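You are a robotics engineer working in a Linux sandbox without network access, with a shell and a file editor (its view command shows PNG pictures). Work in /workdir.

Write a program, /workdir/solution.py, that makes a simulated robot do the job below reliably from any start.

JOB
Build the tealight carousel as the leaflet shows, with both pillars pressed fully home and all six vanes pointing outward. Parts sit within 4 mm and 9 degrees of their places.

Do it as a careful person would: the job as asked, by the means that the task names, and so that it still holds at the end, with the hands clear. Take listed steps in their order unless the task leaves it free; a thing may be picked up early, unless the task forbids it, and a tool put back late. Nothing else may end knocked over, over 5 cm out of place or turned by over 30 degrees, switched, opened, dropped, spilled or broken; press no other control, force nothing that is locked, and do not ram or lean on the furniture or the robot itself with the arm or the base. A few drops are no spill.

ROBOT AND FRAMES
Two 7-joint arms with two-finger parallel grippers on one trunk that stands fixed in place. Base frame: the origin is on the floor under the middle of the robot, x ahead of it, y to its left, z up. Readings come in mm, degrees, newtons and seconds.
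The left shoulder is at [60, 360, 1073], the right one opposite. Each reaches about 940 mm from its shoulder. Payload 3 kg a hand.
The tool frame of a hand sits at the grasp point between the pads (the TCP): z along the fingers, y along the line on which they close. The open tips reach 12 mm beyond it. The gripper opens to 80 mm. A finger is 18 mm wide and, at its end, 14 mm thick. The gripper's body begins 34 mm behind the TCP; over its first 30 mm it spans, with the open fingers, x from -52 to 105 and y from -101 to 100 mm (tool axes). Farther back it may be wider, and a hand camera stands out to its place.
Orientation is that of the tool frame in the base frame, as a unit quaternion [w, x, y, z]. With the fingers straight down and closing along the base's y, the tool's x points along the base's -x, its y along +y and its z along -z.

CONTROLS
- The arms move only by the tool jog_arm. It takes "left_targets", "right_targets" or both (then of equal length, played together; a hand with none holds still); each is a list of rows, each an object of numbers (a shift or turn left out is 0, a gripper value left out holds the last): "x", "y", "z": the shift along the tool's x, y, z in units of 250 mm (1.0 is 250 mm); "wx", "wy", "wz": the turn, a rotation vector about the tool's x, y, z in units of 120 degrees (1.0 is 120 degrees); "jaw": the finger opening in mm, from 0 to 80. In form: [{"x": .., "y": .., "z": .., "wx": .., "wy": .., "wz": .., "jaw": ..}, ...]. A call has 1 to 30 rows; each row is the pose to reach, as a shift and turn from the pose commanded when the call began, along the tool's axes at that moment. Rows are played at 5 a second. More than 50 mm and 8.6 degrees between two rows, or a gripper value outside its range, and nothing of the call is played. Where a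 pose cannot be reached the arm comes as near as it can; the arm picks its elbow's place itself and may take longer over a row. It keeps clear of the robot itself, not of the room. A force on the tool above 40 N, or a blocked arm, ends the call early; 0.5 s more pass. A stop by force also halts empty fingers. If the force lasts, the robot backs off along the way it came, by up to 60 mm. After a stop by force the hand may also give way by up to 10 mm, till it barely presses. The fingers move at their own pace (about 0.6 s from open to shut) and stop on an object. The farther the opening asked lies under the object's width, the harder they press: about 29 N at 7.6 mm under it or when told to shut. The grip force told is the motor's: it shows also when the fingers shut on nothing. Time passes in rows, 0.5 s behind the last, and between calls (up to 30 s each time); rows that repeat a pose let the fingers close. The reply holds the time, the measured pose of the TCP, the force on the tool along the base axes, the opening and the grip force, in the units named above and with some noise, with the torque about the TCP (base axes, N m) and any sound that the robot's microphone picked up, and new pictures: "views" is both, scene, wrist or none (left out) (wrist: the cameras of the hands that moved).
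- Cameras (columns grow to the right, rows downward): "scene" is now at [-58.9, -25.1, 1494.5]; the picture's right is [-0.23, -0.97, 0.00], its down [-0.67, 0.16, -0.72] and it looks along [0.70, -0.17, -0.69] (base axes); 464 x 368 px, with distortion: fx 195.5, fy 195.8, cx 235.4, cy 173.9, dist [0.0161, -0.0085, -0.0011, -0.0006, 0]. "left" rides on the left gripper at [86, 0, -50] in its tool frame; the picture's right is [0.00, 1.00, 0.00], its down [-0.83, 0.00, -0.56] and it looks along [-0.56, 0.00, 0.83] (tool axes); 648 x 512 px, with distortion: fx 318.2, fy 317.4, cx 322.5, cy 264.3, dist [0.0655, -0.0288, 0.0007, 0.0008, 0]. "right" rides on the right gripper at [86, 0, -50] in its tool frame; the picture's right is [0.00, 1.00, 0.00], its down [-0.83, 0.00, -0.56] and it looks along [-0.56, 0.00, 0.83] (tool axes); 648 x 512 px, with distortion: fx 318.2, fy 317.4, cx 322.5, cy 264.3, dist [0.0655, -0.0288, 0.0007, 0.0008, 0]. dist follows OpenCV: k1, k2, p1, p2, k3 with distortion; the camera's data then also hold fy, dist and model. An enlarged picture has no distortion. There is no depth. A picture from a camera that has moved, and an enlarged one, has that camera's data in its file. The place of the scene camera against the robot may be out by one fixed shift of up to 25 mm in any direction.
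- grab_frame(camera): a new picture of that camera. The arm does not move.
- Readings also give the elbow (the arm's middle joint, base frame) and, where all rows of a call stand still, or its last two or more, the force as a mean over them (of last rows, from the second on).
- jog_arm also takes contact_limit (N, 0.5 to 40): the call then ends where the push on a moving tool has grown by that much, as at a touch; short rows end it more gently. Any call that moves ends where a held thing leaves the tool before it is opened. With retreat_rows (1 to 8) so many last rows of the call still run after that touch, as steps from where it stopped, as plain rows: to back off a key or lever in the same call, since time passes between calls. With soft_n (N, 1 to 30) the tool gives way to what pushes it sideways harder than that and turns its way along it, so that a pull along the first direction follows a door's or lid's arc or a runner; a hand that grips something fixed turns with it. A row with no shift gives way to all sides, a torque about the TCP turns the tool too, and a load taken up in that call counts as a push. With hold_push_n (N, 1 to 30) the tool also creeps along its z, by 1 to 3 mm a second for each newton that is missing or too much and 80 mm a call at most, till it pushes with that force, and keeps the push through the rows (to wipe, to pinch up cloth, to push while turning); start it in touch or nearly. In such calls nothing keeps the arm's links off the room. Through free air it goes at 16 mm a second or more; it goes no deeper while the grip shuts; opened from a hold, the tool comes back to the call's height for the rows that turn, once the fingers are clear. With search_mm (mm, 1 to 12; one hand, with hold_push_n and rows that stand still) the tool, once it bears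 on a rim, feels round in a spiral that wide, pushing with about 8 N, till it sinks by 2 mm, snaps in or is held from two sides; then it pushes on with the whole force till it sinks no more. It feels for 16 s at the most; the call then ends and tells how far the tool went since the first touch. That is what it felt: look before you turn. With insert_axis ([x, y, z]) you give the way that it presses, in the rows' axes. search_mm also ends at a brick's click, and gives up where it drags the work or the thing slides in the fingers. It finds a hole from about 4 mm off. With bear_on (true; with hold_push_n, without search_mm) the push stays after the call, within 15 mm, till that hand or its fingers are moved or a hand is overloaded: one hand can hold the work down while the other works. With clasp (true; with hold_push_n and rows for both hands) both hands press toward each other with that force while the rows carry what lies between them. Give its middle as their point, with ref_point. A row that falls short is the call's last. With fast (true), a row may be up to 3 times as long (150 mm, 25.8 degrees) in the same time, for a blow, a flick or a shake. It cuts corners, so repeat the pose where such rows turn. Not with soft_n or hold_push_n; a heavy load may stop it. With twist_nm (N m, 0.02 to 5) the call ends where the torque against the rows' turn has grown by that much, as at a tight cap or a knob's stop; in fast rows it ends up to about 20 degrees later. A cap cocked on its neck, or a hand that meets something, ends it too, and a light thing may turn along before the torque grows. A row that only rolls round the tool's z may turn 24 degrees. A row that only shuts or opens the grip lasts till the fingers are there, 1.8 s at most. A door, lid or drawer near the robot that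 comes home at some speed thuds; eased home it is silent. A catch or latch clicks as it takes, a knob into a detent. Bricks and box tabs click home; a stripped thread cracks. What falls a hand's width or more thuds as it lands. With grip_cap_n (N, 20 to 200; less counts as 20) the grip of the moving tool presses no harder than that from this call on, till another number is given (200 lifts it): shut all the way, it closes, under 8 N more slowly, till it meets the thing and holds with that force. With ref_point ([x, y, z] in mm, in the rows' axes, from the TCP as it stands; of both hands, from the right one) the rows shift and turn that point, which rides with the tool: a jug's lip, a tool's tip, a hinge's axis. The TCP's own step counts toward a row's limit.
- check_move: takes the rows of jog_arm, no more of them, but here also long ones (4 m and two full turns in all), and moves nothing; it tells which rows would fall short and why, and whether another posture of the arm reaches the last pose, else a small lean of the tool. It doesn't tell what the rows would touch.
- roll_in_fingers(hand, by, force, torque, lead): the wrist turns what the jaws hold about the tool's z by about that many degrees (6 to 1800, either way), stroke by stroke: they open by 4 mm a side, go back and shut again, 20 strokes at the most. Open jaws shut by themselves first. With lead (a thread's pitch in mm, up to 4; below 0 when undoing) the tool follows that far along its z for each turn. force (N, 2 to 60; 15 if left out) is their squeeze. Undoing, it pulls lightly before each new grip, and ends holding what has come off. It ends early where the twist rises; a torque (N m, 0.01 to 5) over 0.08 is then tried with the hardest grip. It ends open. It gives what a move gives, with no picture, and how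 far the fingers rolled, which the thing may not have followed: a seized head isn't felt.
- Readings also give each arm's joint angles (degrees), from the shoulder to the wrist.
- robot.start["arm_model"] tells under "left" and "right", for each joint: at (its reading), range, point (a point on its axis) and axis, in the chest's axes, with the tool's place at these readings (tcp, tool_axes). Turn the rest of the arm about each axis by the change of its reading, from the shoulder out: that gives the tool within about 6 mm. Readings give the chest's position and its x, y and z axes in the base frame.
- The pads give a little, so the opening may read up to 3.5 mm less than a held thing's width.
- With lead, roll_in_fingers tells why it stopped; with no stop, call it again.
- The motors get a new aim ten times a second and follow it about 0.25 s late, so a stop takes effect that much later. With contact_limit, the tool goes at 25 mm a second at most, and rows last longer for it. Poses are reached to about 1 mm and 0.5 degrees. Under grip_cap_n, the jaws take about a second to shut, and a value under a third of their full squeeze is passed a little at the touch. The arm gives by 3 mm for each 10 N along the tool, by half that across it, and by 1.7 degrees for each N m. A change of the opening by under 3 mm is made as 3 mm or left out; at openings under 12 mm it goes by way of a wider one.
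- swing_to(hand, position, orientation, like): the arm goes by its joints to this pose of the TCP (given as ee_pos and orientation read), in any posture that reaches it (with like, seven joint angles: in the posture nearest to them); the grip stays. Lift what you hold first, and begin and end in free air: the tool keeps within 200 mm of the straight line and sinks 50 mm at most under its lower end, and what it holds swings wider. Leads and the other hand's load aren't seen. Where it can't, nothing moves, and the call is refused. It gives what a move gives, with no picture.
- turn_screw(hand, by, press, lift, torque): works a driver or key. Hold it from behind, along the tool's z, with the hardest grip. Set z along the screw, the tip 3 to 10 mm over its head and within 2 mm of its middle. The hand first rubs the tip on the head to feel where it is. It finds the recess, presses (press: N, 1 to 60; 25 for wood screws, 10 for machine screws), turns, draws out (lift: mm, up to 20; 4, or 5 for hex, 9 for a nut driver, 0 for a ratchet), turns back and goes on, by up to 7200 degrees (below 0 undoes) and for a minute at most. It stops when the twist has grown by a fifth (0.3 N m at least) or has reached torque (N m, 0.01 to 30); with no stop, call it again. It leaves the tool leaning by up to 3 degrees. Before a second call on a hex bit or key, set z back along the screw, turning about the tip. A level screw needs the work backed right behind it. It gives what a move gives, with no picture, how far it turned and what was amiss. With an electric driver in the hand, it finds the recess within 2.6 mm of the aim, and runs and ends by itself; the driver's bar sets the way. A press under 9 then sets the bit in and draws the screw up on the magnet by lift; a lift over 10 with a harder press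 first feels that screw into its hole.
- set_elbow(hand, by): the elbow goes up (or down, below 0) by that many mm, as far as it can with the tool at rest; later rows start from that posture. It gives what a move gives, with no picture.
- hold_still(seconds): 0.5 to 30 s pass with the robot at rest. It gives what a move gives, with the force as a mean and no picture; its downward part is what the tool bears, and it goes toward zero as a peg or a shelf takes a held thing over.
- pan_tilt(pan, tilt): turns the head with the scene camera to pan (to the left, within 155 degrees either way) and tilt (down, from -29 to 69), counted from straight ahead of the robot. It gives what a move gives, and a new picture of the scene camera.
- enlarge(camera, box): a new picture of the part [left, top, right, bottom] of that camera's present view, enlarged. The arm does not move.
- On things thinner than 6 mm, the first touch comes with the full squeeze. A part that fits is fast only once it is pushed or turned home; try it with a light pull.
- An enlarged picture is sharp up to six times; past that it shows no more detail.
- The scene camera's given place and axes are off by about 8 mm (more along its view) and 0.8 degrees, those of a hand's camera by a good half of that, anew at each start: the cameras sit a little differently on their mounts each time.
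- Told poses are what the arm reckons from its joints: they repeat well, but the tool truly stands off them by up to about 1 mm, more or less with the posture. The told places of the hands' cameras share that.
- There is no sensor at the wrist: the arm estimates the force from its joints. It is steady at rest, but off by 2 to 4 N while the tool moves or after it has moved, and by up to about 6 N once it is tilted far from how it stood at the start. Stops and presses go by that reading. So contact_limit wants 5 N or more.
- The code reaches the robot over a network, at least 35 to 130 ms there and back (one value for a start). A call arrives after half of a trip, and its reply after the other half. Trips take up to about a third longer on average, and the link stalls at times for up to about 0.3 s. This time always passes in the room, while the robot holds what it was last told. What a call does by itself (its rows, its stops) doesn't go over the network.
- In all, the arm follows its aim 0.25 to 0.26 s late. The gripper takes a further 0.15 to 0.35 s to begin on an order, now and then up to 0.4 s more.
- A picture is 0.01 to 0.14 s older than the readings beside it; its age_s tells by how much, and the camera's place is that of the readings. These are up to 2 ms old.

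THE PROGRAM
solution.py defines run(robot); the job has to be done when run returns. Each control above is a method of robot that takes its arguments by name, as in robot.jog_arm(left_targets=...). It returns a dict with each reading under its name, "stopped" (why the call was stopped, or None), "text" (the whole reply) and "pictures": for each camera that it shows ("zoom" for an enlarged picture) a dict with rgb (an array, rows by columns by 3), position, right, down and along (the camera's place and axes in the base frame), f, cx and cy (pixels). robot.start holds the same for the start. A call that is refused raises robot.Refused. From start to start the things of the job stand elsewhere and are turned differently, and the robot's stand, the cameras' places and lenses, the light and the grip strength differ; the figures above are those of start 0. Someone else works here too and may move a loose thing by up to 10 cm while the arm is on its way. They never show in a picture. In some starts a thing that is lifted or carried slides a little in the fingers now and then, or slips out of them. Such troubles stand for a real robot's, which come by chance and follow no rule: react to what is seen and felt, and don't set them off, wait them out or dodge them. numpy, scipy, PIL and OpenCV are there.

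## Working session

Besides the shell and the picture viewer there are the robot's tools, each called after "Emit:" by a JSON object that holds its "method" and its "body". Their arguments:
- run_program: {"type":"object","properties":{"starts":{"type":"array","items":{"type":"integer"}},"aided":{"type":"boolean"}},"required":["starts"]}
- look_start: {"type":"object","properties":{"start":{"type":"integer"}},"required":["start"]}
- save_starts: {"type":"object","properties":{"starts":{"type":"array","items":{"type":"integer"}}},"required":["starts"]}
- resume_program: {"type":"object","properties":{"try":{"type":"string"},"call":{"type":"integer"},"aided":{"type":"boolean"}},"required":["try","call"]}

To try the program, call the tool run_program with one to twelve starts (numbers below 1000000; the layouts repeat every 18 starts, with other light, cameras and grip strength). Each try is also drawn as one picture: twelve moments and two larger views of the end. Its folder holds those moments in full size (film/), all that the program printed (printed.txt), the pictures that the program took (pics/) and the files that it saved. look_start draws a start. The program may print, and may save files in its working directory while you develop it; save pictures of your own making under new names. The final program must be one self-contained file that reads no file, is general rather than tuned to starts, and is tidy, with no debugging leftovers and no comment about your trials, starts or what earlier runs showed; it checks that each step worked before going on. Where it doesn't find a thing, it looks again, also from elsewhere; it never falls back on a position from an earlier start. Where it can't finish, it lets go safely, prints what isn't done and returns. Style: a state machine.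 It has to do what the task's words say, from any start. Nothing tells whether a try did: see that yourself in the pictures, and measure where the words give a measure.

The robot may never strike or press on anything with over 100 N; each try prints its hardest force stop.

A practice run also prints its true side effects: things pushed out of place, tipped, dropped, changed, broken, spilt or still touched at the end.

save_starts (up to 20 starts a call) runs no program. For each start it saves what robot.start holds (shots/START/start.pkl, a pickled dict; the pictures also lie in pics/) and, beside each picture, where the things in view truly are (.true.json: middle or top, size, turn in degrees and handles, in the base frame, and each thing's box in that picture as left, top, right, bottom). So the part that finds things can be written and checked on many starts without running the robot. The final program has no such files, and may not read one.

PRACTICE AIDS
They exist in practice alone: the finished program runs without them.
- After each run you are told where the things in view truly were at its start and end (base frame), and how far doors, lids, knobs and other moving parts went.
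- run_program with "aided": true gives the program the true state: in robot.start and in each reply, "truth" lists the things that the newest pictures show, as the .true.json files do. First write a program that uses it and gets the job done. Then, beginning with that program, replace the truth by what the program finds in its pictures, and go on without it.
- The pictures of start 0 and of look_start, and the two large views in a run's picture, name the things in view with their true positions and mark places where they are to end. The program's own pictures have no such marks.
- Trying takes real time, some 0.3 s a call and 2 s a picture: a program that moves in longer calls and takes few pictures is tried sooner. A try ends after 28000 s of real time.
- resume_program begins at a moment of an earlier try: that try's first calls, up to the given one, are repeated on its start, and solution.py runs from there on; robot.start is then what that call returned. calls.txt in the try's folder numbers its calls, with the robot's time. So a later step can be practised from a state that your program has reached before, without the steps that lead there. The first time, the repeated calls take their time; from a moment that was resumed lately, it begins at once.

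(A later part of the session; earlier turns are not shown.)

Emit:
{"method": "run_program", "body": {"starts": [0,2,4,6,10,11,12,14,15,16]}}

```text
start 0: the program ran to its end; ended at 1884 s after 1166 calls; force stops 0; side effects: tc vane on the floor; picture: runs/025_start0/film.png
truly, at the start (base frame, mm): carousel base middle [802.0, -254.0, 755.0], turned -94.0 degrees; scented tealight middle [701.0, 109.0, 748.0], turned 33.0 degrees; scented tealight middle [748.0, 41.0, 748.0], turned 115.0 degrees; scented tealight middle [675.0, -94.0, 748.0], turned 69.0 degrees; scented tealight middle [593.0, -102.0, 748.0], turned 77.0 degrees; finial middle [647.0, -279.0, 753.0], turned 134.0 degrees; fir tree middle [688.0, 31.0, 772.0], turned -124.0 degrees; finial middle [659.0, -461.0, 753.0], turned 107.0 degrees; fir tree middle [854.0, 57.0, 772.0], turned 159.0 degrees; turntable middle [873.0, -137.0, 833.0], turned -87.0 degrees; cross beam middle [600.0, -245.0, 745.0], turned -90.0 degrees; rotor hub middle [615.0, 105.0, 760.0], turned -40.0 degrees; vane middle [648.0, -203.0, 750.0], turned 65.0 degrees; vane middle [724.0, -570.0, 750.0], turned -18.0 degrees; vane middle [724.0, -454.0, 764.0], turned -90.0 degrees; vane middle [776.0, -454.0, 764.0], turned -90.0 degrees
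truly, at the end (base frame, mm): carousel base middle [818.0, -256.0, 755.0], turned -104.0 degrees; scented tealight middle [886.0, -232.0, 772.0], turned -22.0 degrees; scented tealight middle [767.0, -203.0, 772.0], turned -73.0 degrees; scented tealight middle [868.0, -310.0, 772.0], turned -18.0 degrees; scented tealight middle [749.0, -281.0, 772.0], turned 43.0 degrees; finial middle [800.0, -328.0, 916.0], turned 156.0 degrees; fir tree middle [831.0, -380.0, 752.0], turned 13.0 degrees; finial middle [834.0, -188.0, 916.0], turned 66.0 degrees; fir tree middle [755.0, -372.0, 752.0], turned 64.0 degrees; turntable middle [817.0, -257.0, 849.0], turned 63.0 degrees; cross beam middle [817.0, -258.0, 898.0], turned 76.0 degrees; rotor hub middle [815.0, -259.0, 958.0], turned 48.0 degrees; vane middle [859.0, -211.0, 957.0], turned 48.0 degrees; vane middle [752.0, -245.0, 952.0], turned 168.0 degrees; vane middle [724.0, -454.0, 764.0], turned -90.0 degrees; vane middle [776.0, -454.0, 764.0], turned -90.0 degrees
783 While in state 'insert': the place for the vane is not where it was.
860 While in state 'choose': no hub is in sight.
1000 While in state 'approach': the right arm was held up: None.
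1006 While in state 'survey': the right arm was held up: None.
1038 While in state 'choose': there is no way to get at a tree.
1068 While in state 'choose': there is no way to get at a tree.
1101 While in state 'choose': there is no way to get at a tree.
1134 While in state 'choose': there is no way to get at a tree.
1166 While in state 'choose': there is no way to get at a tree.
1166 end; real 1963 s, cpu 410 s, mishaps 9

start 2: the program ran to its end; ended at 1658 s after 1059 calls; force stops 0; side effects: none; picture: runs/025_start2/film.png
truly, at the start (base frame, mm): carousel base middle [818.0, -261.0, 755.0], turned 83.0 degrees; scented tealight middle [648.0, -100.0, 748.0], turned 48.0 degrees; scented tealight middle [705.0, 44.0, 748.0], turned -167.0 degrees; scented tealight middle [637.0, 114.0, 748.0], turned -112.0 degrees; scented tealight middle [573.0, -88.0, 748.0], turned 51.0 degrees; finial middle [658.0, -348.0, 753.0], turned 1.0 degrees; fir tree middle [775.0, -93.0, 772.0], turned -16.0 degrees; finial middle [563.0, -227.0, 753.0], turned -26.0 degrees; fir tree middle [841.0, 38.0, 772.0], turned -147.0 degrees; turntable middle [863.0, -131.0, 833.0], turned -169.0 degrees; cross beam middle [616.0, -236.0, 745.0], turned -99.0 degrees; rotor hub middle [621.0, 7.0, 760.0], turned -87.0 degrees; vane middle [581.0, -344.0, 750.0], turned 62.0 degrees; vane middle [672.0, -453.0, 764.0], turned -90.0 degrees; vane middle [724.0, -453.0, 764.0], turned -90.0 degrees; vane middle [776.0, -453.0, 764.0], turned -90.0 degrees
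truly, at the end (base frame, mm): carousel base middle [818.0, -261.0, 755.0], turned 83.0 degrees; scented tealight middle [874.0, -308.0, 772.0], turned -53.0 degrees; scented tealight middle [763.0, -213.0, 772.0], turned -65.0 degrees; scented tealight middle [753.0, -293.0, 772.0], turned -139.0 degrees; scented tealight middle [883.0, -230.0, 772.0], turned -97.0 degrees; finial middle [810.0, -333.0, 915.0], turned 37.0 degrees; fir tree middle [848.0, -265.0, 802.0], turned 33.0 degrees; finial middle [829.0, -190.0, 915.0], turned -34.0 degrees; fir tree middle [789.0, -257.0, 802.0], turned 119.0 degrees; turntable middle [819.0, -261.0, 849.0], turned 83.0 degrees; cross beam middle [819.0, -261.0, 897.0], turned -97.0 degrees; rotor hub middle [820.0, -261.0, 958.0], turned -97.0 degrees; vane middle [871.0, -301.0, 954.0], turned -37.0 degrees; vane middle [759.0, -286.0, 954.0], turned -157.0 degrees; vane middle [811.0, -326.0, 954.0], turned -97.0 degrees; vane middle [828.0, -196.0, 954.0], turned 83.0 degrees
647 While in state 'insert': the finial won't go in.
1059 The carousel is built.
1059 end; real 1677 s, cpu 284 s, mishaps 1

start 4: the program ran to its end; ended at 1721 s after 1074 calls; force stops 0; side effects: none; picture: runs/025_start4/film.png
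truly, at the start (base frame, mm): carousel base middle [813.0, -252.0, 755.0], turned -97.0 degrees; scented tealight middle [604.0, -128.0, 748.0], turned 100.0 degrees; scented tealight middle [683.0, -104.0, 748.0], turned -80.0 degrees; scented tealight middle [741.0, -100.0, 748.0], turned -93.0 degrees; scented tealight middle [665.0, -170.0, 748.0], turned -83.0 degrees; finial middle [564.0, 42.0, 753.0], turned 144.0 degrees; fir tree middle [886.0, 60.0, 772.0], turned 138.0 degrees; finial middle [667.0, -306.0, 753.0], turned 83.0 degrees; fir tree middle [632.0, -1.0, 772.0], turned 64.0 degrees; turntable middle [841.0, -111.0, 833.0], turned -154.0 degrees; cross beam middle [604.0, -257.0, 745.0], turned -94.0 degrees; rotor hub middle [633.0, 65.0, 760.0], turned 89.0 degrees; vane middle [620.0, -453.0, 764.0], turned -90.0 degrees; vane middle [573.0, -211.0, 745.0], turned 34.0 degrees; vane middle [760.0, -525.0, 750.0], turned -88.0 degrees; vane middle [621.0, -567.0, 750.0], turned -4.0 degrees
truly, at the end (base frame, mm): carousel base middle [813.0, -248.0, 755.0], turned -98.0 degrees; scented tealight middle [758.0, -201.0, 772.0], turned 79.0 degrees; scented tealight middle [868.0, -296.0, 772.0], turned -154.0 degrees; scented tealight middle [879.0, -217.0, 772.0], turned -91.0 degrees; scented tealight middle [748.0, -280.0, 772.0], turned -96.0 degrees; finial middle [806.0, -318.0, 915.0], turned 142.0 degrees; fir tree middle [785.0, -245.0, 802.0], turned -121.0 degrees; finial middle [825.0, -176.0, 915.0], turned 103.0 degrees; fir tree middle [844.0, -251.0, 802.0], turned -78.0 degrees; turntable middle [815.0, -247.0, 849.0], turned 84.0 degrees; cross beam middle [815.0, -247.0, 897.0], turned -98.0 degrees; rotor hub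 middle [817.0, -247.0, 958.0], turned 81.0 degrees; vane middle [766.0, -206.0, 955.0], turned 141.0 degrees; vane middle [756.0, -270.0, 955.0], turned -159.0 degrees; vane middle [868.0, -288.0, 953.0], turned -39.0 degrees; vane middle [878.0, -223.0, 953.0], turned 21.0 degrees
77 While in state 'grasp': the right fingers stand at 0.0 mm, not on the tealight.
1074 The carousel is built.
1074 end; real 1750 s, cpu 299 s, mishaps 1

start 6: the program ran to its end; ended at 1733 s after 1087 calls; force stops 0; side effects: none; picture: runs/025_start6/film.png
truly, at the start (base frame, mm): carousel base middle [811.0, -263.0, 755.0], turned -91.0 degrees; scented tealight middle [668.0, -266.0, 748.0], turned -57.0 degrees; scented tealight middle [599.0, 112.0, 748.0], turned 157.0 degrees; scented tealight middle [646.0, -79.0, 748.0], turned -17.0 degrees; scented tealight middle [649.0, -195.0, 748.0], turned -76.0 degrees; finial middle [737.0, -104.0, 753.0], turned -166.0 degrees; fir tree middle [909.0, 101.0, 772.0], turned 63.0 degrees; finial middle [562.0, -49.0, 753.0], turned 53.0 degrees; fir tree middle [748.0, 69.0, 772.0], turned 39.0 degrees; turntable middle [859.0, -107.0, 833.0], turned 131.0 degrees; cross beam middle [595.0, -241.0, 745.0], turned -88.0 degrees; rotor hub middle [612.0, 34.0, 760.0], turned -174.0 degrees; vane middle [620.0, -454.0, 764.0], turned -90.0 degrees; vane middle [671.0, -509.0, 750.0], turned -103.0 degrees; vane middle [724.0, -454.0, 764.0], turned -90.0 degrees; vane middle [636.0, -367.0, 750.0], turned -30.0 degrees
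truly, at the end (base frame, mm): carousel base middle [811.0, -263.0, 755.0], turned -91.0 degrees; scented tealight middle [749.0, -302.0, 772.0], turned -57.0 degrees; scented tealight middle [751.0, -222.0, 772.0], turned 108.0 degrees; scented tealight middle [872.0, -304.0, 772.0], turned -98.0 degrees; scented tealight middle [873.0, -225.0, 772.0], turned -178.0 degrees; finial middle [814.0, -192.0, 915.0], turned -149.0 degrees; fir tree middle [782.0, -262.0, 802.0], turned 84.0 degrees; finial middle [811.0, -336.0, 915.0], turned 39.0 degrees; fir tree middle [841.0, -264.0, 802.0], turned -141.0 degrees; turntable middle [812.0, -263.0, 849.0], turned 89.0 degrees; cross beam middle [812.0, -264.0, 897.0], turned -91.0 degrees; rotor hub middle [813.0, -264.0, 958.0], turned 151.0 degrees; vane middle [756.0, -297.0, 954.0], turned -149.0 degrees; vane middle [813.0, -329.0, 954.0], turned -89.0 degrees; vane middle [755.0, -232.0, 954.0], turned 151.0 degrees; vane middle [870.0, -295.0, 954.0], turned -29.0 degrees
292 While in state 'approach': the tree is not where it was.
338 While in state 'grasp': the tree didn't lie in the fingers as it should.
1087 The carousel is built.
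1087 end; real 1703 s, cpu 294 s, mishaps 2

start 10: the program ran to its end; ended at 1643 s after 992 calls; force stops 0; side effects: none; picture: runs/025_start10/film.png
truly, at the start (base frame, mm): carousel base middle [800.0, -245.0, 755.0], turned -90.0 degrees; scented tealight middle [835.0, -92.0, 748.0], turned -179.0 degrees; scented tealight middle [610.0, -64.0, 748.0], turned 151.0 degrees; scented tealight middle [732.0, 81.0, 748.0], turned -6.0 degrees; scented tealight middle [594.0, -370.0, 748.0], turned 10.0 degrees; finial middle [773.0, -368.0, 753.0], turned 64.0 degrees; fir tree middle [672.0, -98.0, 772.0], turned 117.0 degrees; finial middle [714.0, -375.0, 753.0], turned 80.0 degrees; fir tree middle [812.0, 47.0, 772.0], turned -4.0 degrees; turntable middle [931.0, 49.0, 845.0], turned 15.0 degrees; cross beam middle [638.0, -236.0, 745.0], turned -101.0 degrees; rotor hub middle [644.0, 71.0, 760.0], turned -20.0 degrees; vane middle [618.0, -572.0, 750.0], turned -119.0 degrees; vane middle [672.0, -453.0, 764.0], turned -90.0 degrees; vane middle [724.0, -453.0, 764.0], turned -90.0 degrees; vane middle [776.0, -453.0, 764.0], turned -90.0 degrees
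truly, at the end (base frame, mm): carousel base middle [800.0, -245.0, 755.0], turned -90.0 degrees; scented tealight middle [740.0, -205.0, 772.0], turned -153.0 degrees; scented tealight middle [861.0, -285.0, 772.0], turned -13.0 degrees; scented tealight middle [862.0, -205.0, 772.0], turned -28.0 degrees; scented tealight middle [739.0, -285.0, 772.0], turned -19.0 degrees; finial middle [801.0, -173.0, 915.0], turned 67.0 degrees; fir tree middle [830.0, -244.0, 802.0], turned -144.0 degrees; finial middle [801.0, -316.0, 915.0], turned 82.0 degrees; fir tree middle [770.0, -245.0, 802.0], turned 144.0 degrees; turntable middle [800.0, -245.0, 849.0], turned 91.0 degrees; cross beam middle [801.0, -244.0, 897.0], turned -90.0 degrees; rotor hub middle [801.0, -245.0, 958.0], turned -30.0 degrees; vane middle [744.0, -212.0, 954.0], turned 150.0 degrees; vane middle [744.0, -278.0, 954.0], turned -150.0 degrees; vane middle [801.0, -310.0, 954.0], turned -90.0 degrees; vane middle [857.0, -277.0, 954.0], turned -30.0 degrees
488 While in state 'approach': the finial is not where it was.
992 The carousel is built.
992 end; real 1593 s, cpu 277 s, mishaps 1

start 11: the program ran to its end; ended at 2124 s after 1250 calls; force stops 0; side effects: none; picture: runs/025_start11/film.png
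truly, at the start (base frame, mm): carousel base middle [800.0, -245.0, 755.0], turned -90.0 degrees; scented tealight middle [656.0, -325.0, 748.0], turned 38.0 degrees; scented tealight middle [573.0, -52.0, 748.0], turned -157.0 degrees; scented tealight middle [881.0, 82.0, 748.0], turned 137.0 degrees; scented tealight middle [658.0, -172.0, 748.0], turned -80.0 degrees; finial middle [555.0, -321.0, 753.0], turned 18.0 degrees; fir tree middle [642.0, 74.0, 772.0], turned -165.0 degrees; finial middle [810.0, -378.0, 753.0], turned 3.0 degrees; fir tree middle [638.0, -54.0, 772.0], turned 97.0 degrees; turntable middle [865.0, -25.0, 848.0], turned -90.0 degrees; cross beam middle [600.0, -245.0, 745.0], turned -90.0 degrees; rotor hub middle [709.0, -97.0, 760.0], turned -179.0 degrees; vane middle [602.0, -505.0, 750.0], turned -108.0 degrees; vane middle [756.0, -579.0, 750.0], turned 3.0 degrees; vane middle [724.0, -453.0, 764.0], turned -90.0 degrees; vane middle [776.0, -453.0, 764.0], turned -90.0 degrees
truly, at the end (base frame, mm): carousel base middle [800.0, -245.0, 755.0], turned -90.0 degrees; scented tealight middle [862.0, -205.0, 772.0], turned 161.0 degrees; scented tealight middle [739.0, -206.0, 772.0], turned -167.0 degrees; scented tealight middle [861.0, -285.0, 772.0], turned 36.0 degrees; scented tealight middle [739.0, -285.0, 772.0], turned -89.0 degrees; finial middle [801.0, -316.0, 915.0], turned 69.0 degrees; fir tree middle [771.0, -246.0, 802.0], turned -142.0 degrees; finial middle [801.0, -173.0, 915.0], turned -10.0 degrees; fir tree middle [830.0, -244.0, 802.0], turned 174.0 degrees; turntable middle [800.0, -245.0, 849.0], turned 92.0 degrees; cross beam middle [801.0, -244.0, 897.0], turned -90.0 degrees; rotor hub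 middle [800.0, -244.0, 958.0], turned 151.0 degrees; vane middle [799.0, -179.0, 954.0], turned 91.0 degrees; vane middle [743.0, -212.0, 954.0], turned 151.0 degrees; vane middle [801.0, -310.0, 954.0], turned -89.0 degrees; vane middle [744.0, -277.0, 954.0], turned -149.0 degrees
123 While in state 'choose': there is no way to get at a tealight.
1064 While in state 'insert': the vane is not where it should be.
1250 The carousel is built.
1250 end; real 2054 s, cpu 462 s, mishaps 2

start 12: the program ran to its end; ended at 1900 s after 1324 calls; force stops 0; side effects: none; picture: runs/025_start12/film.png
truly, at the start (base frame, mm): carousel base middle [823.0, -162.0, 755.0], turned -90.0 degrees; scented tealight middle [625.0, -18.0, 748.0], turned -69.0 degrees; scented tealight middle [769.0, -23.0, 748.0], turned -171.0 degrees; scented tealight middle [580.0, 137.0, 748.0], turned -23.0 degrees; scented tealight middle [668.0, -125.0, 748.0], turned -79.0 degrees; finial middle [617.0, -525.0, 753.0], turned 46.0 degrees; fir tree middle [609.0, 41.0, 772.0], turned -90.0 degrees; finial middle [729.0, -297.0, 753.0], turned 176.0 degrees; fir tree middle [777.0, 67.0, 772.0], turned -14.0 degrees; turntable middle [930.0, 140.0, 833.0], turned -100.0 degrees; cross beam middle [589.0, -196.0, 745.0], turned -85.0 degrees; rotor hub middle [662.0, 108.0, 760.0], turned 92.0 degrees; vane middle [620.0, -403.0, 764.0], turned -90.0 degrees; vane middle [672.0, -403.0, 764.0], turned -90.0 degrees; vane middle [724.0, -403.0, 764.0], turned -90.0 degrees; vane middle [571.0, -281.0, 750.0], turned 74.0 degrees
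truly, at the end (base frame, mm): carousel base middle [823.0, -163.0, 755.0], turned -91.0 degrees; scented tealight middle [884.0, -124.0, 772.0], turned -175.0 degrees; scented tealight middle [762.0, -122.0, 772.0], turned 178.0 degrees; scented tealight middle [761.0, -202.0, 772.0], turned -89.0 degrees; scented tealight middle [883.0, -204.0, 772.0], turned -158.0 degrees; finial middle [825.0, -90.0, 915.0], turned 159.0 degrees; fir tree middle [853.0, -163.0, 802.0], turned 117.0 degrees; finial middle [823.0, -234.0, 915.0], turned 176.0 degrees; fir tree middle [793.0, -163.0, 802.0], turned -137.0 degrees; turntable middle [823.0, -163.0, 849.0], turned 89.0 degrees; cross beam middle [824.0, -162.0, 897.0], turned 89.0 degrees; rotor hub middle [824.0, -162.0, 958.0], turned 28.0 degrees; vane middle [768.0, -128.0, 954.0], turned 148.0 degrees; vane middle [766.0, -193.0, 955.0], turned -152.0 degrees; vane middle [822.0, -228.0, 954.0], turned -92.0 degrees; vane middle [880.0, -197.0, 954.0], turned -32.0 degrees
72 While in state 'approach': the tealight is not where it was.
244 While in state 'insert': the tealight won't go in.
333 While in state 'insert': the left arm was held up: None.
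429 While in state 'approach': the turntable is not where it was.
560 While in state 'release': the turntable doesn't sit right.
1323 The carousel is built.
1323 end; real 1799 s, cpu 310 s, mishaps 5

start 14: the program ran to its end; ended at 1644 s after 1045 calls; force stops 0; side effects: none; picture: runs/025_start14/film.png
truly, at the start (base frame, mm): carousel base middle [803.0, -246.0, 755.0], turned -91.0 degrees; scented tealight middle [615.0, -95.0, 748.0], turned -92.0 degrees; scented tealight middle [761.0, 59.0, 748.0], turned -125.0 degrees; scented tealight middle [595.0, 120.0, 748.0], turned -81.0 degrees; scented tealight middle [707.0, -88.0, 748.0], turned -120.0 degrees; finial middle [780.0, -114.0, 753.0], turned 4.0 degrees; fir tree middle [689.0, 41.0, 772.0], turned 147.0 degrees; finial middle [568.0, -404.0, 753.0], turned -131.0 degrees; fir tree middle [686.0, 105.0, 772.0], turned 63.0 degrees; turntable middle [865.0, -25.0, 848.0], turned -90.0 degrees; cross beam middle [628.0, -239.0, 745.0], turned -78.0 degrees; rotor hub middle [618.0, 15.0, 760.0], turned -95.0 degrees; vane middle [620.0, -454.0, 764.0], turned -90.0 degrees; vane middle [672.0, -454.0, 764.0], turned -90.0 degrees; vane middle [724.0, -454.0, 764.0], turned -90.0 degrees; vane middle [819.0, -526.0, 750.0], turned -101.0 degrees
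truly, at the end (base frame, mm): carousel base middle [803.0, -246.0, 755.0], turned -91.0 degrees; scented tealight middle [864.0, -206.0, 772.0], turned 172.0 degrees; scented tealight middle [742.0, -285.0, 772.0], turned -32.0 degrees; scented tealight middle [742.0, -204.0, 772.0], turned -72.0 degrees; scented tealight middle [864.0, -287.0, 772.0], turned -153.0 degrees; finial middle [806.0, -173.0, 915.0], turned 19.0 degrees; fir tree middle [774.0, -247.0, 802.0], turned 81.0 degrees; finial middle [803.0, -317.0, 915.0], turned -66.0 degrees; fir tree middle [833.0, -244.0, 802.0], turned -157.0 degrees; turntable middle [804.0, -245.0, 849.0], turned 93.0 degrees; cross beam middle [805.0, -245.0, 897.0], turned -91.0 degrees; rotor hub middle [805.0, -245.0, 958.0], turned -151.0 degrees; vane middle [748.0, -276.0, 955.0], turned -151.0 degrees; vane middle [803.0, -310.0, 954.0], turned -91.0 degrees; vane middle [749.0, -211.0, 955.0], turned 149.0 degrees; vane middle [861.0, -279.0, 954.0], turned -31.0 degrees
947 While in state 'insert': the vane won't go in.
1045 The carousel is built.
1045 end; real 1673 s, cpu 285 s, mishaps 1

start 15: the program ran to its end; ended at 1597 s after 1012 calls; force stops 0; side effects: none; picture: runs/025_start15/film.png
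truly, at the start (base frame, mm): carousel base middle [808.0, -218.0, 755.0], turned -88.0 degrees; scented tealight middle [619.0, 86.0, 748.0], turned -29.0 degrees; scented tealight middle [779.0, -33.0, 748.0], turned 10.0 degrees; scented tealight middle [867.0, -24.0, 748.0], turned 40.0 degrees; scented tealight middle [654.0, -184.0, 748.0], turned -96.0 degrees; finial middle [771.0, 86.0, 753.0], turned 121.0 degrees; fir tree middle [679.0, -36.0, 772.0], turned 111.0 degrees; finial middle [664.0, -315.0, 753.0], turned 73.0 degrees; fir tree middle [741.0, 139.0, 772.0], turned 12.0 degrees; turntable middle [879.0, 115.0, 845.0], turned -70.0 degrees; cross beam middle [603.0, -166.0, 745.0], turned -88.0 degrees; rotor hub middle [609.0, -3.0, 760.0], turned -160.0 degrees; vane middle [608.0, -482.0, 750.0], turned 67.0 degrees; vane middle [658.0, -440.0, 750.0], turned -105.0 degrees; vane middle [561.0, -156.0, 750.0], turned 63.0 degrees; vane middle [577.0, -266.0, 750.0], turned 59.0 degrees
truly, at the end (base frame, mm): carousel base middle [808.0, -218.0, 755.0], turned -88.0 degrees; scented tealight middle [748.0, -260.0, 772.0], turned -54.0 degrees; scented tealight middle [867.0, -176.0, 772.0], turned -90.0 degrees; scented tealight middle [746.0, -180.0, 772.0], turned -74.0 degrees; scented tealight middle [870.0, -255.0, 772.0], turned -106.0 degrees; finial middle [807.0, -146.0, 915.0], turned -167.0 degrees; fir tree middle [838.0, -216.0, 802.0], turned -159.0 degrees; finial middle [811.0, -289.0, 915.0], turned 100.0 degrees; fir tree middle [778.0, -220.0, 802.0], turned 125.0 degrees; turntable middle [809.0, -218.0, 849.0], turned 93.0 degrees; cross beam middle [809.0, -217.0, 897.0], turned 92.0 degrees; rotor hub middle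 [809.0, -218.0, 958.0], turned 154.0 degrees; vane middle [864.0, -182.0, 954.0], turned 34.0 degrees; vane middle [813.0, -283.0, 954.0], turned -87.0 degrees; vane middle [751.0, -189.0, 954.0], turned 154.0 degrees; vane middle [755.0, -254.0, 954.0], turned -146.0 degrees
795 While in state 'hand_over': the left hand was held up: stopped in row 8 (left hand): the force on the tool changed by as much as was asked; the commanded pose now lies on the row's line, as far along as the tool got.
1012 The carousel is built.
1012 end; real 1538 s, cpu 250 s, mishaps 1

start 16: the program ran to its end; ended at 1940 s after 1238 calls; force stops 0; side effects: none; picture: runs/025_start16/film.png
truly, at the start (base frame, mm): carousel base middle [806.0, -274.0, 755.0], turned -89.0 degrees; scented tealight middle [591.0, -89.0, 748.0], turned 21.0 degrees; scented tealight middle [775.0, -116.0, 748.0], turned -105.0 degrees; scented tealight middle [718.0, 80.0, 748.0], turned -65.0 degrees; scented tealight middle [689.0, -124.0, 748.0], turned -167.0 degrees; finial middle [630.0, -8.0, 753.0], turned 128.0 degrees; fir tree middle [568.0, 6.0, 772.0], turned -14.0 degrees; finial middle [674.0, -474.0, 753.0], turned 87.0 degrees; fir tree middle [811.0, 72.0, 772.0], turned 109.0 degrees; turntable middle [865.0, -25.0, 848.0], turned -90.0 degrees; cross beam middle [588.0, -254.0, 745.0], turned -84.0 degrees; rotor hub middle [603.0, 75.0, 760.0], turned 87.0 degrees; vane middle [674.0, -220.0, 750.0], turned 69.0 degrees; vane middle [565.0, -324.0, 750.0], turned 86.0 degrees; vane middle [611.0, -492.0, 750.0], turned 100.0 degrees; vane middle [776.0, -454.0, 764.0], turned -90.0 degrees
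truly, at the end (base frame, mm): carousel base middle [806.0, -274.0, 755.0], turned -89.0 degrees; scented tealight middle [746.0, -316.0, 772.0], turned -1.0 degrees; scented tealight middle [867.0, -233.0, 772.0], turned -137.0 degrees; scented tealight middle [745.0, -235.0, 772.0], turned -63.0 degrees; scented tealight middle [869.0, -314.0, 772.0], turned 113.0 degrees; finial middle [808.0, -345.0, 915.0], turned 95.0 degrees; fir tree middle [837.0, -273.0, 802.0], turned -122.0 degrees; finial middle [806.0, -201.0, 915.0], turned 177.0 degrees; fir tree middle [777.0, -274.0, 802.0], turned 58.0 degrees; turntable middle [807.0, -273.0, 849.0], turned 90.0 degrees; cross beam middle [807.0, -273.0, 897.0], turned -89.0 degrees; rotor hub middle [807.0, -272.0, 958.0], turned 29.0 degrees; vane middle [864.0, -240.0, 954.0], turned 29.0 degrees; vane middle [751.0, -239.0, 952.0], turned 149.0 degrees; vane middle [808.0, -207.0, 952.0], turned 89.0 degrees; vane middle [863.0, -305.0, 956.0], turned -31.0 degrees
578 While in state 'insert': the finial won't go in.
706 While in state 'drag': the right hand was held up: stopped in row 11 (right hand): the force on the tool changed by as much as was asked; the commanded pose now lies on the row's line, as far along as the tool got.
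1027 While in state 'choose': there is no way to get at a vane.
1062 While in state 'choose': there is no way to get at a vane.
1097 While in state 'choose': there is no way to get at a vane.
1135 While in state 'choose': there is no way to get at a vane.
1168 While in state 'choose': there is no way to get at a vane.
1203 While in state 'choose': there is no way to get at a vane.
1238 While in state 'choose': there is no way to get at a vane.
1238 end; real 1949 s, cpu 381 s, mishaps 9
```

```bash
cd /workdir; cat dev/lg.py; awk '$1>=690 && $1<=830 || /While/' runs/025_start0/log.txt | cut -c1-230
```

```text
"""lg.py RUN [a b]: anomalies, or the lines of calls a..b"""
import sys,re,glob
for d in sorted(glob.glob('/workdir/runs/'+sys.argv[1]+'*')):
    L=open(d+'/log.txt').read().split('\n'); print('==',d[14:]); n=0; cur=''
    for l in L:
        m=re.match(r' *(\d+) +\d+s (.*)',l)
        if m: n=int(m[1])
        s=re.sub(r' *(\d+) +\d+s +',r'\1 ',l,count=1); s=re.sub(r'-?\b0\.0\b(?!\d)','0',s)
        if len(sys.argv)>2:
            if int(sys.argv[2])<=n<=int(sys.argv[3]): print(s[:230])
            continue
        if m and m[2].startswith('APPROACH'): cur=m[2].split()[2]
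        sup=[float(x) for x in re.findall(r'[a-z]{3,4} (\d\.\d\d) \[',l)]
        if l.startswith('While') or 'Not in' in l or 'built' in l or 'Error' in l or 'end;' in l or 'dev stop' in l or 'DRAG' in l or 'SQUARE' in l: print(n,s[:130])
        elif 'STOP' in l and 'contact' not in l: print(cur,s[:130])
        elif 'STOP' in l and cur!='pillar': print(cur,s.replace('jog_arm stopped ','')[:70])
        elif sup and min(sup)<0.55: print(s[:170])
        elif 'confirm' in l and 'gone [] moved []' not in l: print(s[:250])
690 1122s    m100 hub 0.89 [0.2 -0.0 0.1 0.0 -0.0 0.1] | vane 0.97 [-0.1 -0.0 0.0 -0.0 -0.0 -0.0] misfit [0.8 16.7 0.2] drift [-0.1 0.2 -0.3]
691 1126s    slide right off [-0.2 0.1 0.2 0.2 0.0 -0.1] F [-0.3 -0.4 -0.3] [0.5 -0.2 1.5]
696 1131s    m101 hub 0.90 [0.1 0.2 0.2 -1.1 1.9 -0.0] | vane 0.97 [1.0 0.6 -0.2 -0.9 1.2 -0.3] misfit [0.3 0.5 2.8] drift [-0.2 0.4 -0.1]
696 1131s APPROACH right vane cost 1.6 at [827.1 -425.0 777.3] tilt 3 w 6.5 skew [0.0 0.0 0.0] part tilt 3
701 1138s    m102 vane 0.91 [0.4 0.6 0.2 -0.1 -0.1 0.2] drift 
706 1146s    m103 vane 0.91 [-0.1 0.0 -0.4 -0.0 0.8 0.1] drift 
706 1146s INSERT right cost 1.0 opening 6.2
711 1160s    LEG right 12 apart 30 [10.5 41.8 -12.4 60.7 9.3 79.5 5.1] [14.2 48.6 -4.5 48.2 1.8 85.6 105.1] off [8.3 2.4 -18.3 -1.7 14.2 1.8 -4.8] [0.9 -0.7 0.3 0.2 0.2 0.2]
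715 1164s    sag right tool [4.0 1.7 4.4 0.2 0.2 -0.3] there [3.8 1.9 4.4]
719 1174s    sag left tool [2.5 3.7 2.5 -0.3 -0.0 -0.0] there [2.6 3.4 2.9]
721 1174s    m104 hub 0.83 [0.8 -0.8 0.1 -0.1 0.2 -0.0] | vane 0.56 [0.1 -0.1 -0.1 -0.1 0.0 -0.0] misfit [5.4 42.6 0.4] drift [-0.2 -0.1 0.4]
725 1180s    m105 hub 0.77 [-0.0 0.1 -0.2 -0.2 0.0 0.1] | vane 0.61 [0.1 -0.0 0.3 0.0 0.8 0.1] misfit [0.9 17.6 0.5] drift [-0.2 0.0 0.2]
726 1184s    slide right off [0.4 0.5 2.9 -0.3 -0.4 -0.2] F [0.0 0.2 0.8] [1.2 0.7 3.0]
727 1185s    slide right off [-0.8 -1.0 -2.8 0.0 0.6 0.3] F [1.2 0.7 3.0] [1.8 -0.9 -0.1]
730 1186s    m106 hub 0.67 [-0.3 -0.4 -0.1 -0.6 -0.2 1.8] | vane 0.61 [-0.0 -0.0 0.0 0.0 0.0 0.0] misfit [0.9 14.6 1.9] drift [0.0 0.1 0.2]
734 1188s    m107 hub 0.74 [0.5 0.1 0.0 -0.1 0.2 0.0] | vane 0.63 [0.0 -0.0 -0.0 0.0 -0.0 0.0] misfit [0.9 16.5 0.6] drift [-0.0 -0.1 0.2]
735 1192s    slide right off [0.0 0.2 3.0 0.1 -0.3 -0.1] F [0.3 0.2 0.8] [0.9 1.8 7.7]
736 1193s    slide right off [-0.0 -0.3 -2.8 -0.4 -0.1 0.4] F [0.9 1.8 7.7] [1.7 0.4 0.2]
739 1194s    m108 hub 0.73 [0.8 -0.6 0.1 0.4 0.0 -3.2] | vane 0.63 [-0.0 0.0 0.0 0.0 0.0 0.0] misfit [0.7 14.1 3.7] drift [0.1 -0.0 0.4]
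743 1197s    m109 hub 0.75 [0.1 0.3 -0.3 -0.2 0.0 -0.4] | vane 0.62 [0.1 -0.0 0.1 0.1 0.5 0.1] misfit [2.2 17.6 0.5] drift [0.1 -0.1 0.2]
744 1200s    slide right off [0.5 0.1 3.8 -0.2 -0.1 -0.1] F [0.5 -0.8 0.9] [1.2 0.7 5.0]
745 1201s    slide right off [-0.1 -0.4 -3.6 -0.1 0.1 -0.1] F [1.2 0.7 5.0] [0.5 0.3 -0.1]
748 1202s    m110 hub 0.68 [-0.1 0.3 -0.1 -0.3 -0.1 3.7] | vane 0.62 [-0.0 -0.0 0.2 0.0 0.2 0.0] misfit [0.6 13.5 3.9] drift [0.2 0.1 0.2]
749 1204s    slide right off [-0.8 -0.2 -0.5 0.3 -0.1 0.3] F [0.5 0.3 -0.1] [1.0 0.6 -0.5]
752 1205s    m111 hub 0.69 [-0.1 0.2 0.1 -0.0 0.2 0.2] | vane 0.64 [-0.0 -0.0 0.1 -0.0 0.0 -0.0] misfit [2.1 16.3 0.4] drift [0.0 0.0 0.2]
756 1208s    m112 hub 0.70 [-0.1 -0.3 0.1 0.0 -0.0 0.0] | vane 0.64 [0.0 0.0 0.0 -0.0 0.0 0.0] misfit [2.3 16.7 0.3] drift [-0.0 -0.2 0.3]
757 1210s    STOP jog_arm stopped in row 6 (right hand): contact
757 1210s    slide right off [1.3 1.6 16.4 -0.2 -0.1 -0.1] F [0.8 -0.3 -0.6] [1.4 -0.6 2.7]
758 1211s    slide right off [-0.2 -0.4 -1.4 -0.1 0.4 -0.0] F [1.4 -0.6 2.7] [0.9 -1.2 0.9]
761 1212s    m113 hub 0.69 [0.2 0.4 0.1 -0.4 -0.3 -1.3] | vane 0.61 [-0.0 0.0 -0.0 0.0 -0.0 -0.0] misfit [1.7 15.7 1.5] drift [-0.3 0.0 0.2]
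765 1215s    m114 hub 0.74 [0.2 -0.2 0.1 0.6 0.8 -0.2] | vane 0.62 [0.0 -0.0 0.0 0.0 0.0 0.0] misfit [2.7 16.5 1.1] drift [-0.2 -0.1 0.3]
769 1217s    m115 hub 0.77 [0.1 0.1 -0.1 0.1 -0.0 0.1] | vane 0.60 [0.0 -0.0 -0.1 0.0 -0.0 0.0] misfit [2.7 17.5 0.2] drift [-0.2 -0.0 0.2]
770 1220s    STOP jog_arm stopped in row 6 (right hand): contact
770 1220s    slide right off [1.4 1.6 16.0 0.2 -0.1 -0.3] F [0.2 0.1 -0.7] [0.5 0.4 1.6]
771 1221s    slide right off [-0.7 -0.8 -1.2 -0.2 0.0 0.2] F [0.5 0.4 1.6] [2.3 -0.7 0.7]
774 1222s    m116 hub 0.73 [-0.9 -1.9 -0.2 0.6 -0.5 -0.6] | vane 0.60 [0.1 0.0 -0.0 0.1 0.1 -0.0] misfit [0.1 15.8 1.3] drift [0.0 -0.0 0.2]
775 1224s    slide right off [-0.2 0.6 0.9 0.2 -0.1 0.2] F [2.9 1.0 1.5] [1.4 -0.7 1.0]
778 1225s    m117 hub 0.76 [0.1 -0.0 -0.0 -0.1 0.0 -0.2] | vane 0.61 [0.0 -0.0 0.3 0.0 0.7 0.1] misfit [1.1 18.0 0.5] drift [-0.0 0.1 0.2]
779 1228s    slide right off [0.9 0.1 3.3 -0.0 -0.4 -0.0] F [1.4 -0.7 1.0] [0.9 3.1 5.3]
780 1230s    slide right off [-0.5 -0.3 -4.6 0.2 0.3 -0.0] F [0.9 3.1 5.3] [-0.1 0.1 -1.8]
783 1231s    m118 hub 0.34 [0.1 -0.0 0.1 -0.0 0.2 -0.1] | vane 0.58 [-0.0 -0.0 -0.0 0.0 0.0 0.0] misfit [21.3 11.0 52.2] drift [-0.1 0.1 -0.2]
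While in state 'insert': the place for the vane is not where it was.
783 1231s RECOVER 
786 1237s    m119 vane 0.90 [0.0 -0.0 0.0 0.1 0.1 0.0] misfit [21.3 31.4 52.2] drift 
786 1237s SURVEY 
802 1262s    LEG left 12 apart 43 [14.2 29.7 16.2 82.6 -14.5 63.9 -39.2] [20.4 34.6 2.2 75.1 -13.4 60.0 -130.7] off [-15.6 2.5 22.4 -1.2 -14.7 3.5 6.8] [-0.1 0.2 1.0 -0.1 0.2 0.2]
817 1282s    LEG right 12 apart 26 [3.2 32.9 1.4 75.0 -0.7 72.6 14.1] [7.8 31.1 1.7 77.5 -1.0 71.4 -70.5] off [-10.6 0.6 14.2 0.4 -7.3 0.1 3.8] [-1.0 0.7 0.1 0.4 -0.1 0.1]
820 1285s    confirm: gone [('hub', '[806.6 -254.7 939.9]'), ('vane', '[811.8 -232.8 956.0]'), ('vane', '[597.1 -1.1 752.4]')] moved [('turntable', '[-2.3 -0.7 -0.8 0.7 0.5 -1.6]'), ('tealight', '[-2.2 -0.9 -0.7 1.0 0.3 -7.4]'), (
820 1285s    search hub colour -0.19 edges 0.62 doubt 0.00 [987.0 -370.1 739.6] tilt 0
820 1285s    search hub colour -0.18 edges 0.62 doubt 0.00 [986.8 -370.2 739.6] tilt 0
820 1285s    search hub colour -0.22 edges 0.62 doubt 0.00 [984.5 -373.1 739.6] tilt 0
820 1285s    search vane colour 0.14 edges 0.82 doubt 0.00 [1035.4 -353.0 743.7] tilt 84
820 1285s    search vane colour 0.03 edges 0.62 doubt 0.00 [955.3 -356.3 756.7] tilt 151
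820 1285s    search vane colour 0.04 edges 0.62 doubt 0.00 [948.6 -354.7 752.4] tilt 30
820 1285s    search vane colour 0.04 edges 0.62 doubt 0.00 [950.4 -353.7 752.4] tilt 30
820 1285s    parts 18 seated 13 top 739.6 [794.0 -25.7 739.6]
820 1285s SURVEY 
830 1319s    LEG left 7 apart 27 [25.6 11.7 -11.9 106.8 2.8 61.7 -10.3] [28.7 29.1 2.1 80.6 -1.1 70.3 54.1] off [11.6 0.9 -15.1 -0.6 7.8 0.8 -4.2] [-0.2 -0.1 0.0 0.2 0.3 0.0]
While in state 'choose': no hub is in sight.
While in state 'approach': the right arm was held up: None.
While in state 'survey': the right arm was held up: None.
While in state 'choose': there is no way to get at a tree.
While in state 'choose': there is no way to get at a tree.
While in state 'choose': there is no way to get at a tree.
While in state 'choose': there is no way to get at a tree.
While in state 'choose': there is no way to get at a tree.
```

```bash
cd /workdir && cat dev/mont.py; python3 dev/mont.py 025_start0 1300 104 107 118
```

```text
"""mont.py RUN out w m1 m2 ..: montage of overlays"""
import sys,cv2,numpy as np
run,w=sys.argv[1],int(sys.argv[2]); ims=[]
for m in sys.argv[3:]:
    side=m[-1] if m[-1] in 'ab' else ''
    im=cv2.imread(f'/workdir/runs/{run}/m{int(m.rstrip("ab")):03d}.jpg')
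    parts=[im[:,i:i+648] for i in range(0,im.shape[1],648)]
    ims+=[cv2.resize(p,(w,w*512//648),interpolation=cv2.INTER_AREA) for i,p in enumerate(parts) if not side or i=='ab'.index(side)]
n=max(1,1300//w)
while len(ims)%n and len(ims)>n: ims.append(0*ims[0])
cv2.imwrite('/workdir/dev/mont.png',np.vstack([np.hstack(ims[i:i+n]) for i in range(0,len(ims),n)]))
```

View /workdir/dev/mont.png

```text
read_image /workdir/dev/mont.png failed: ret.returncode=1, ret.stderr=b'convert: the picture is 1300x6162 pixels; each side may be at most 4096\n'
```

```bash
cd /workdir && python3 dev/mont.py 025_start0 640 104 107 118
```

```text
(no output)
```

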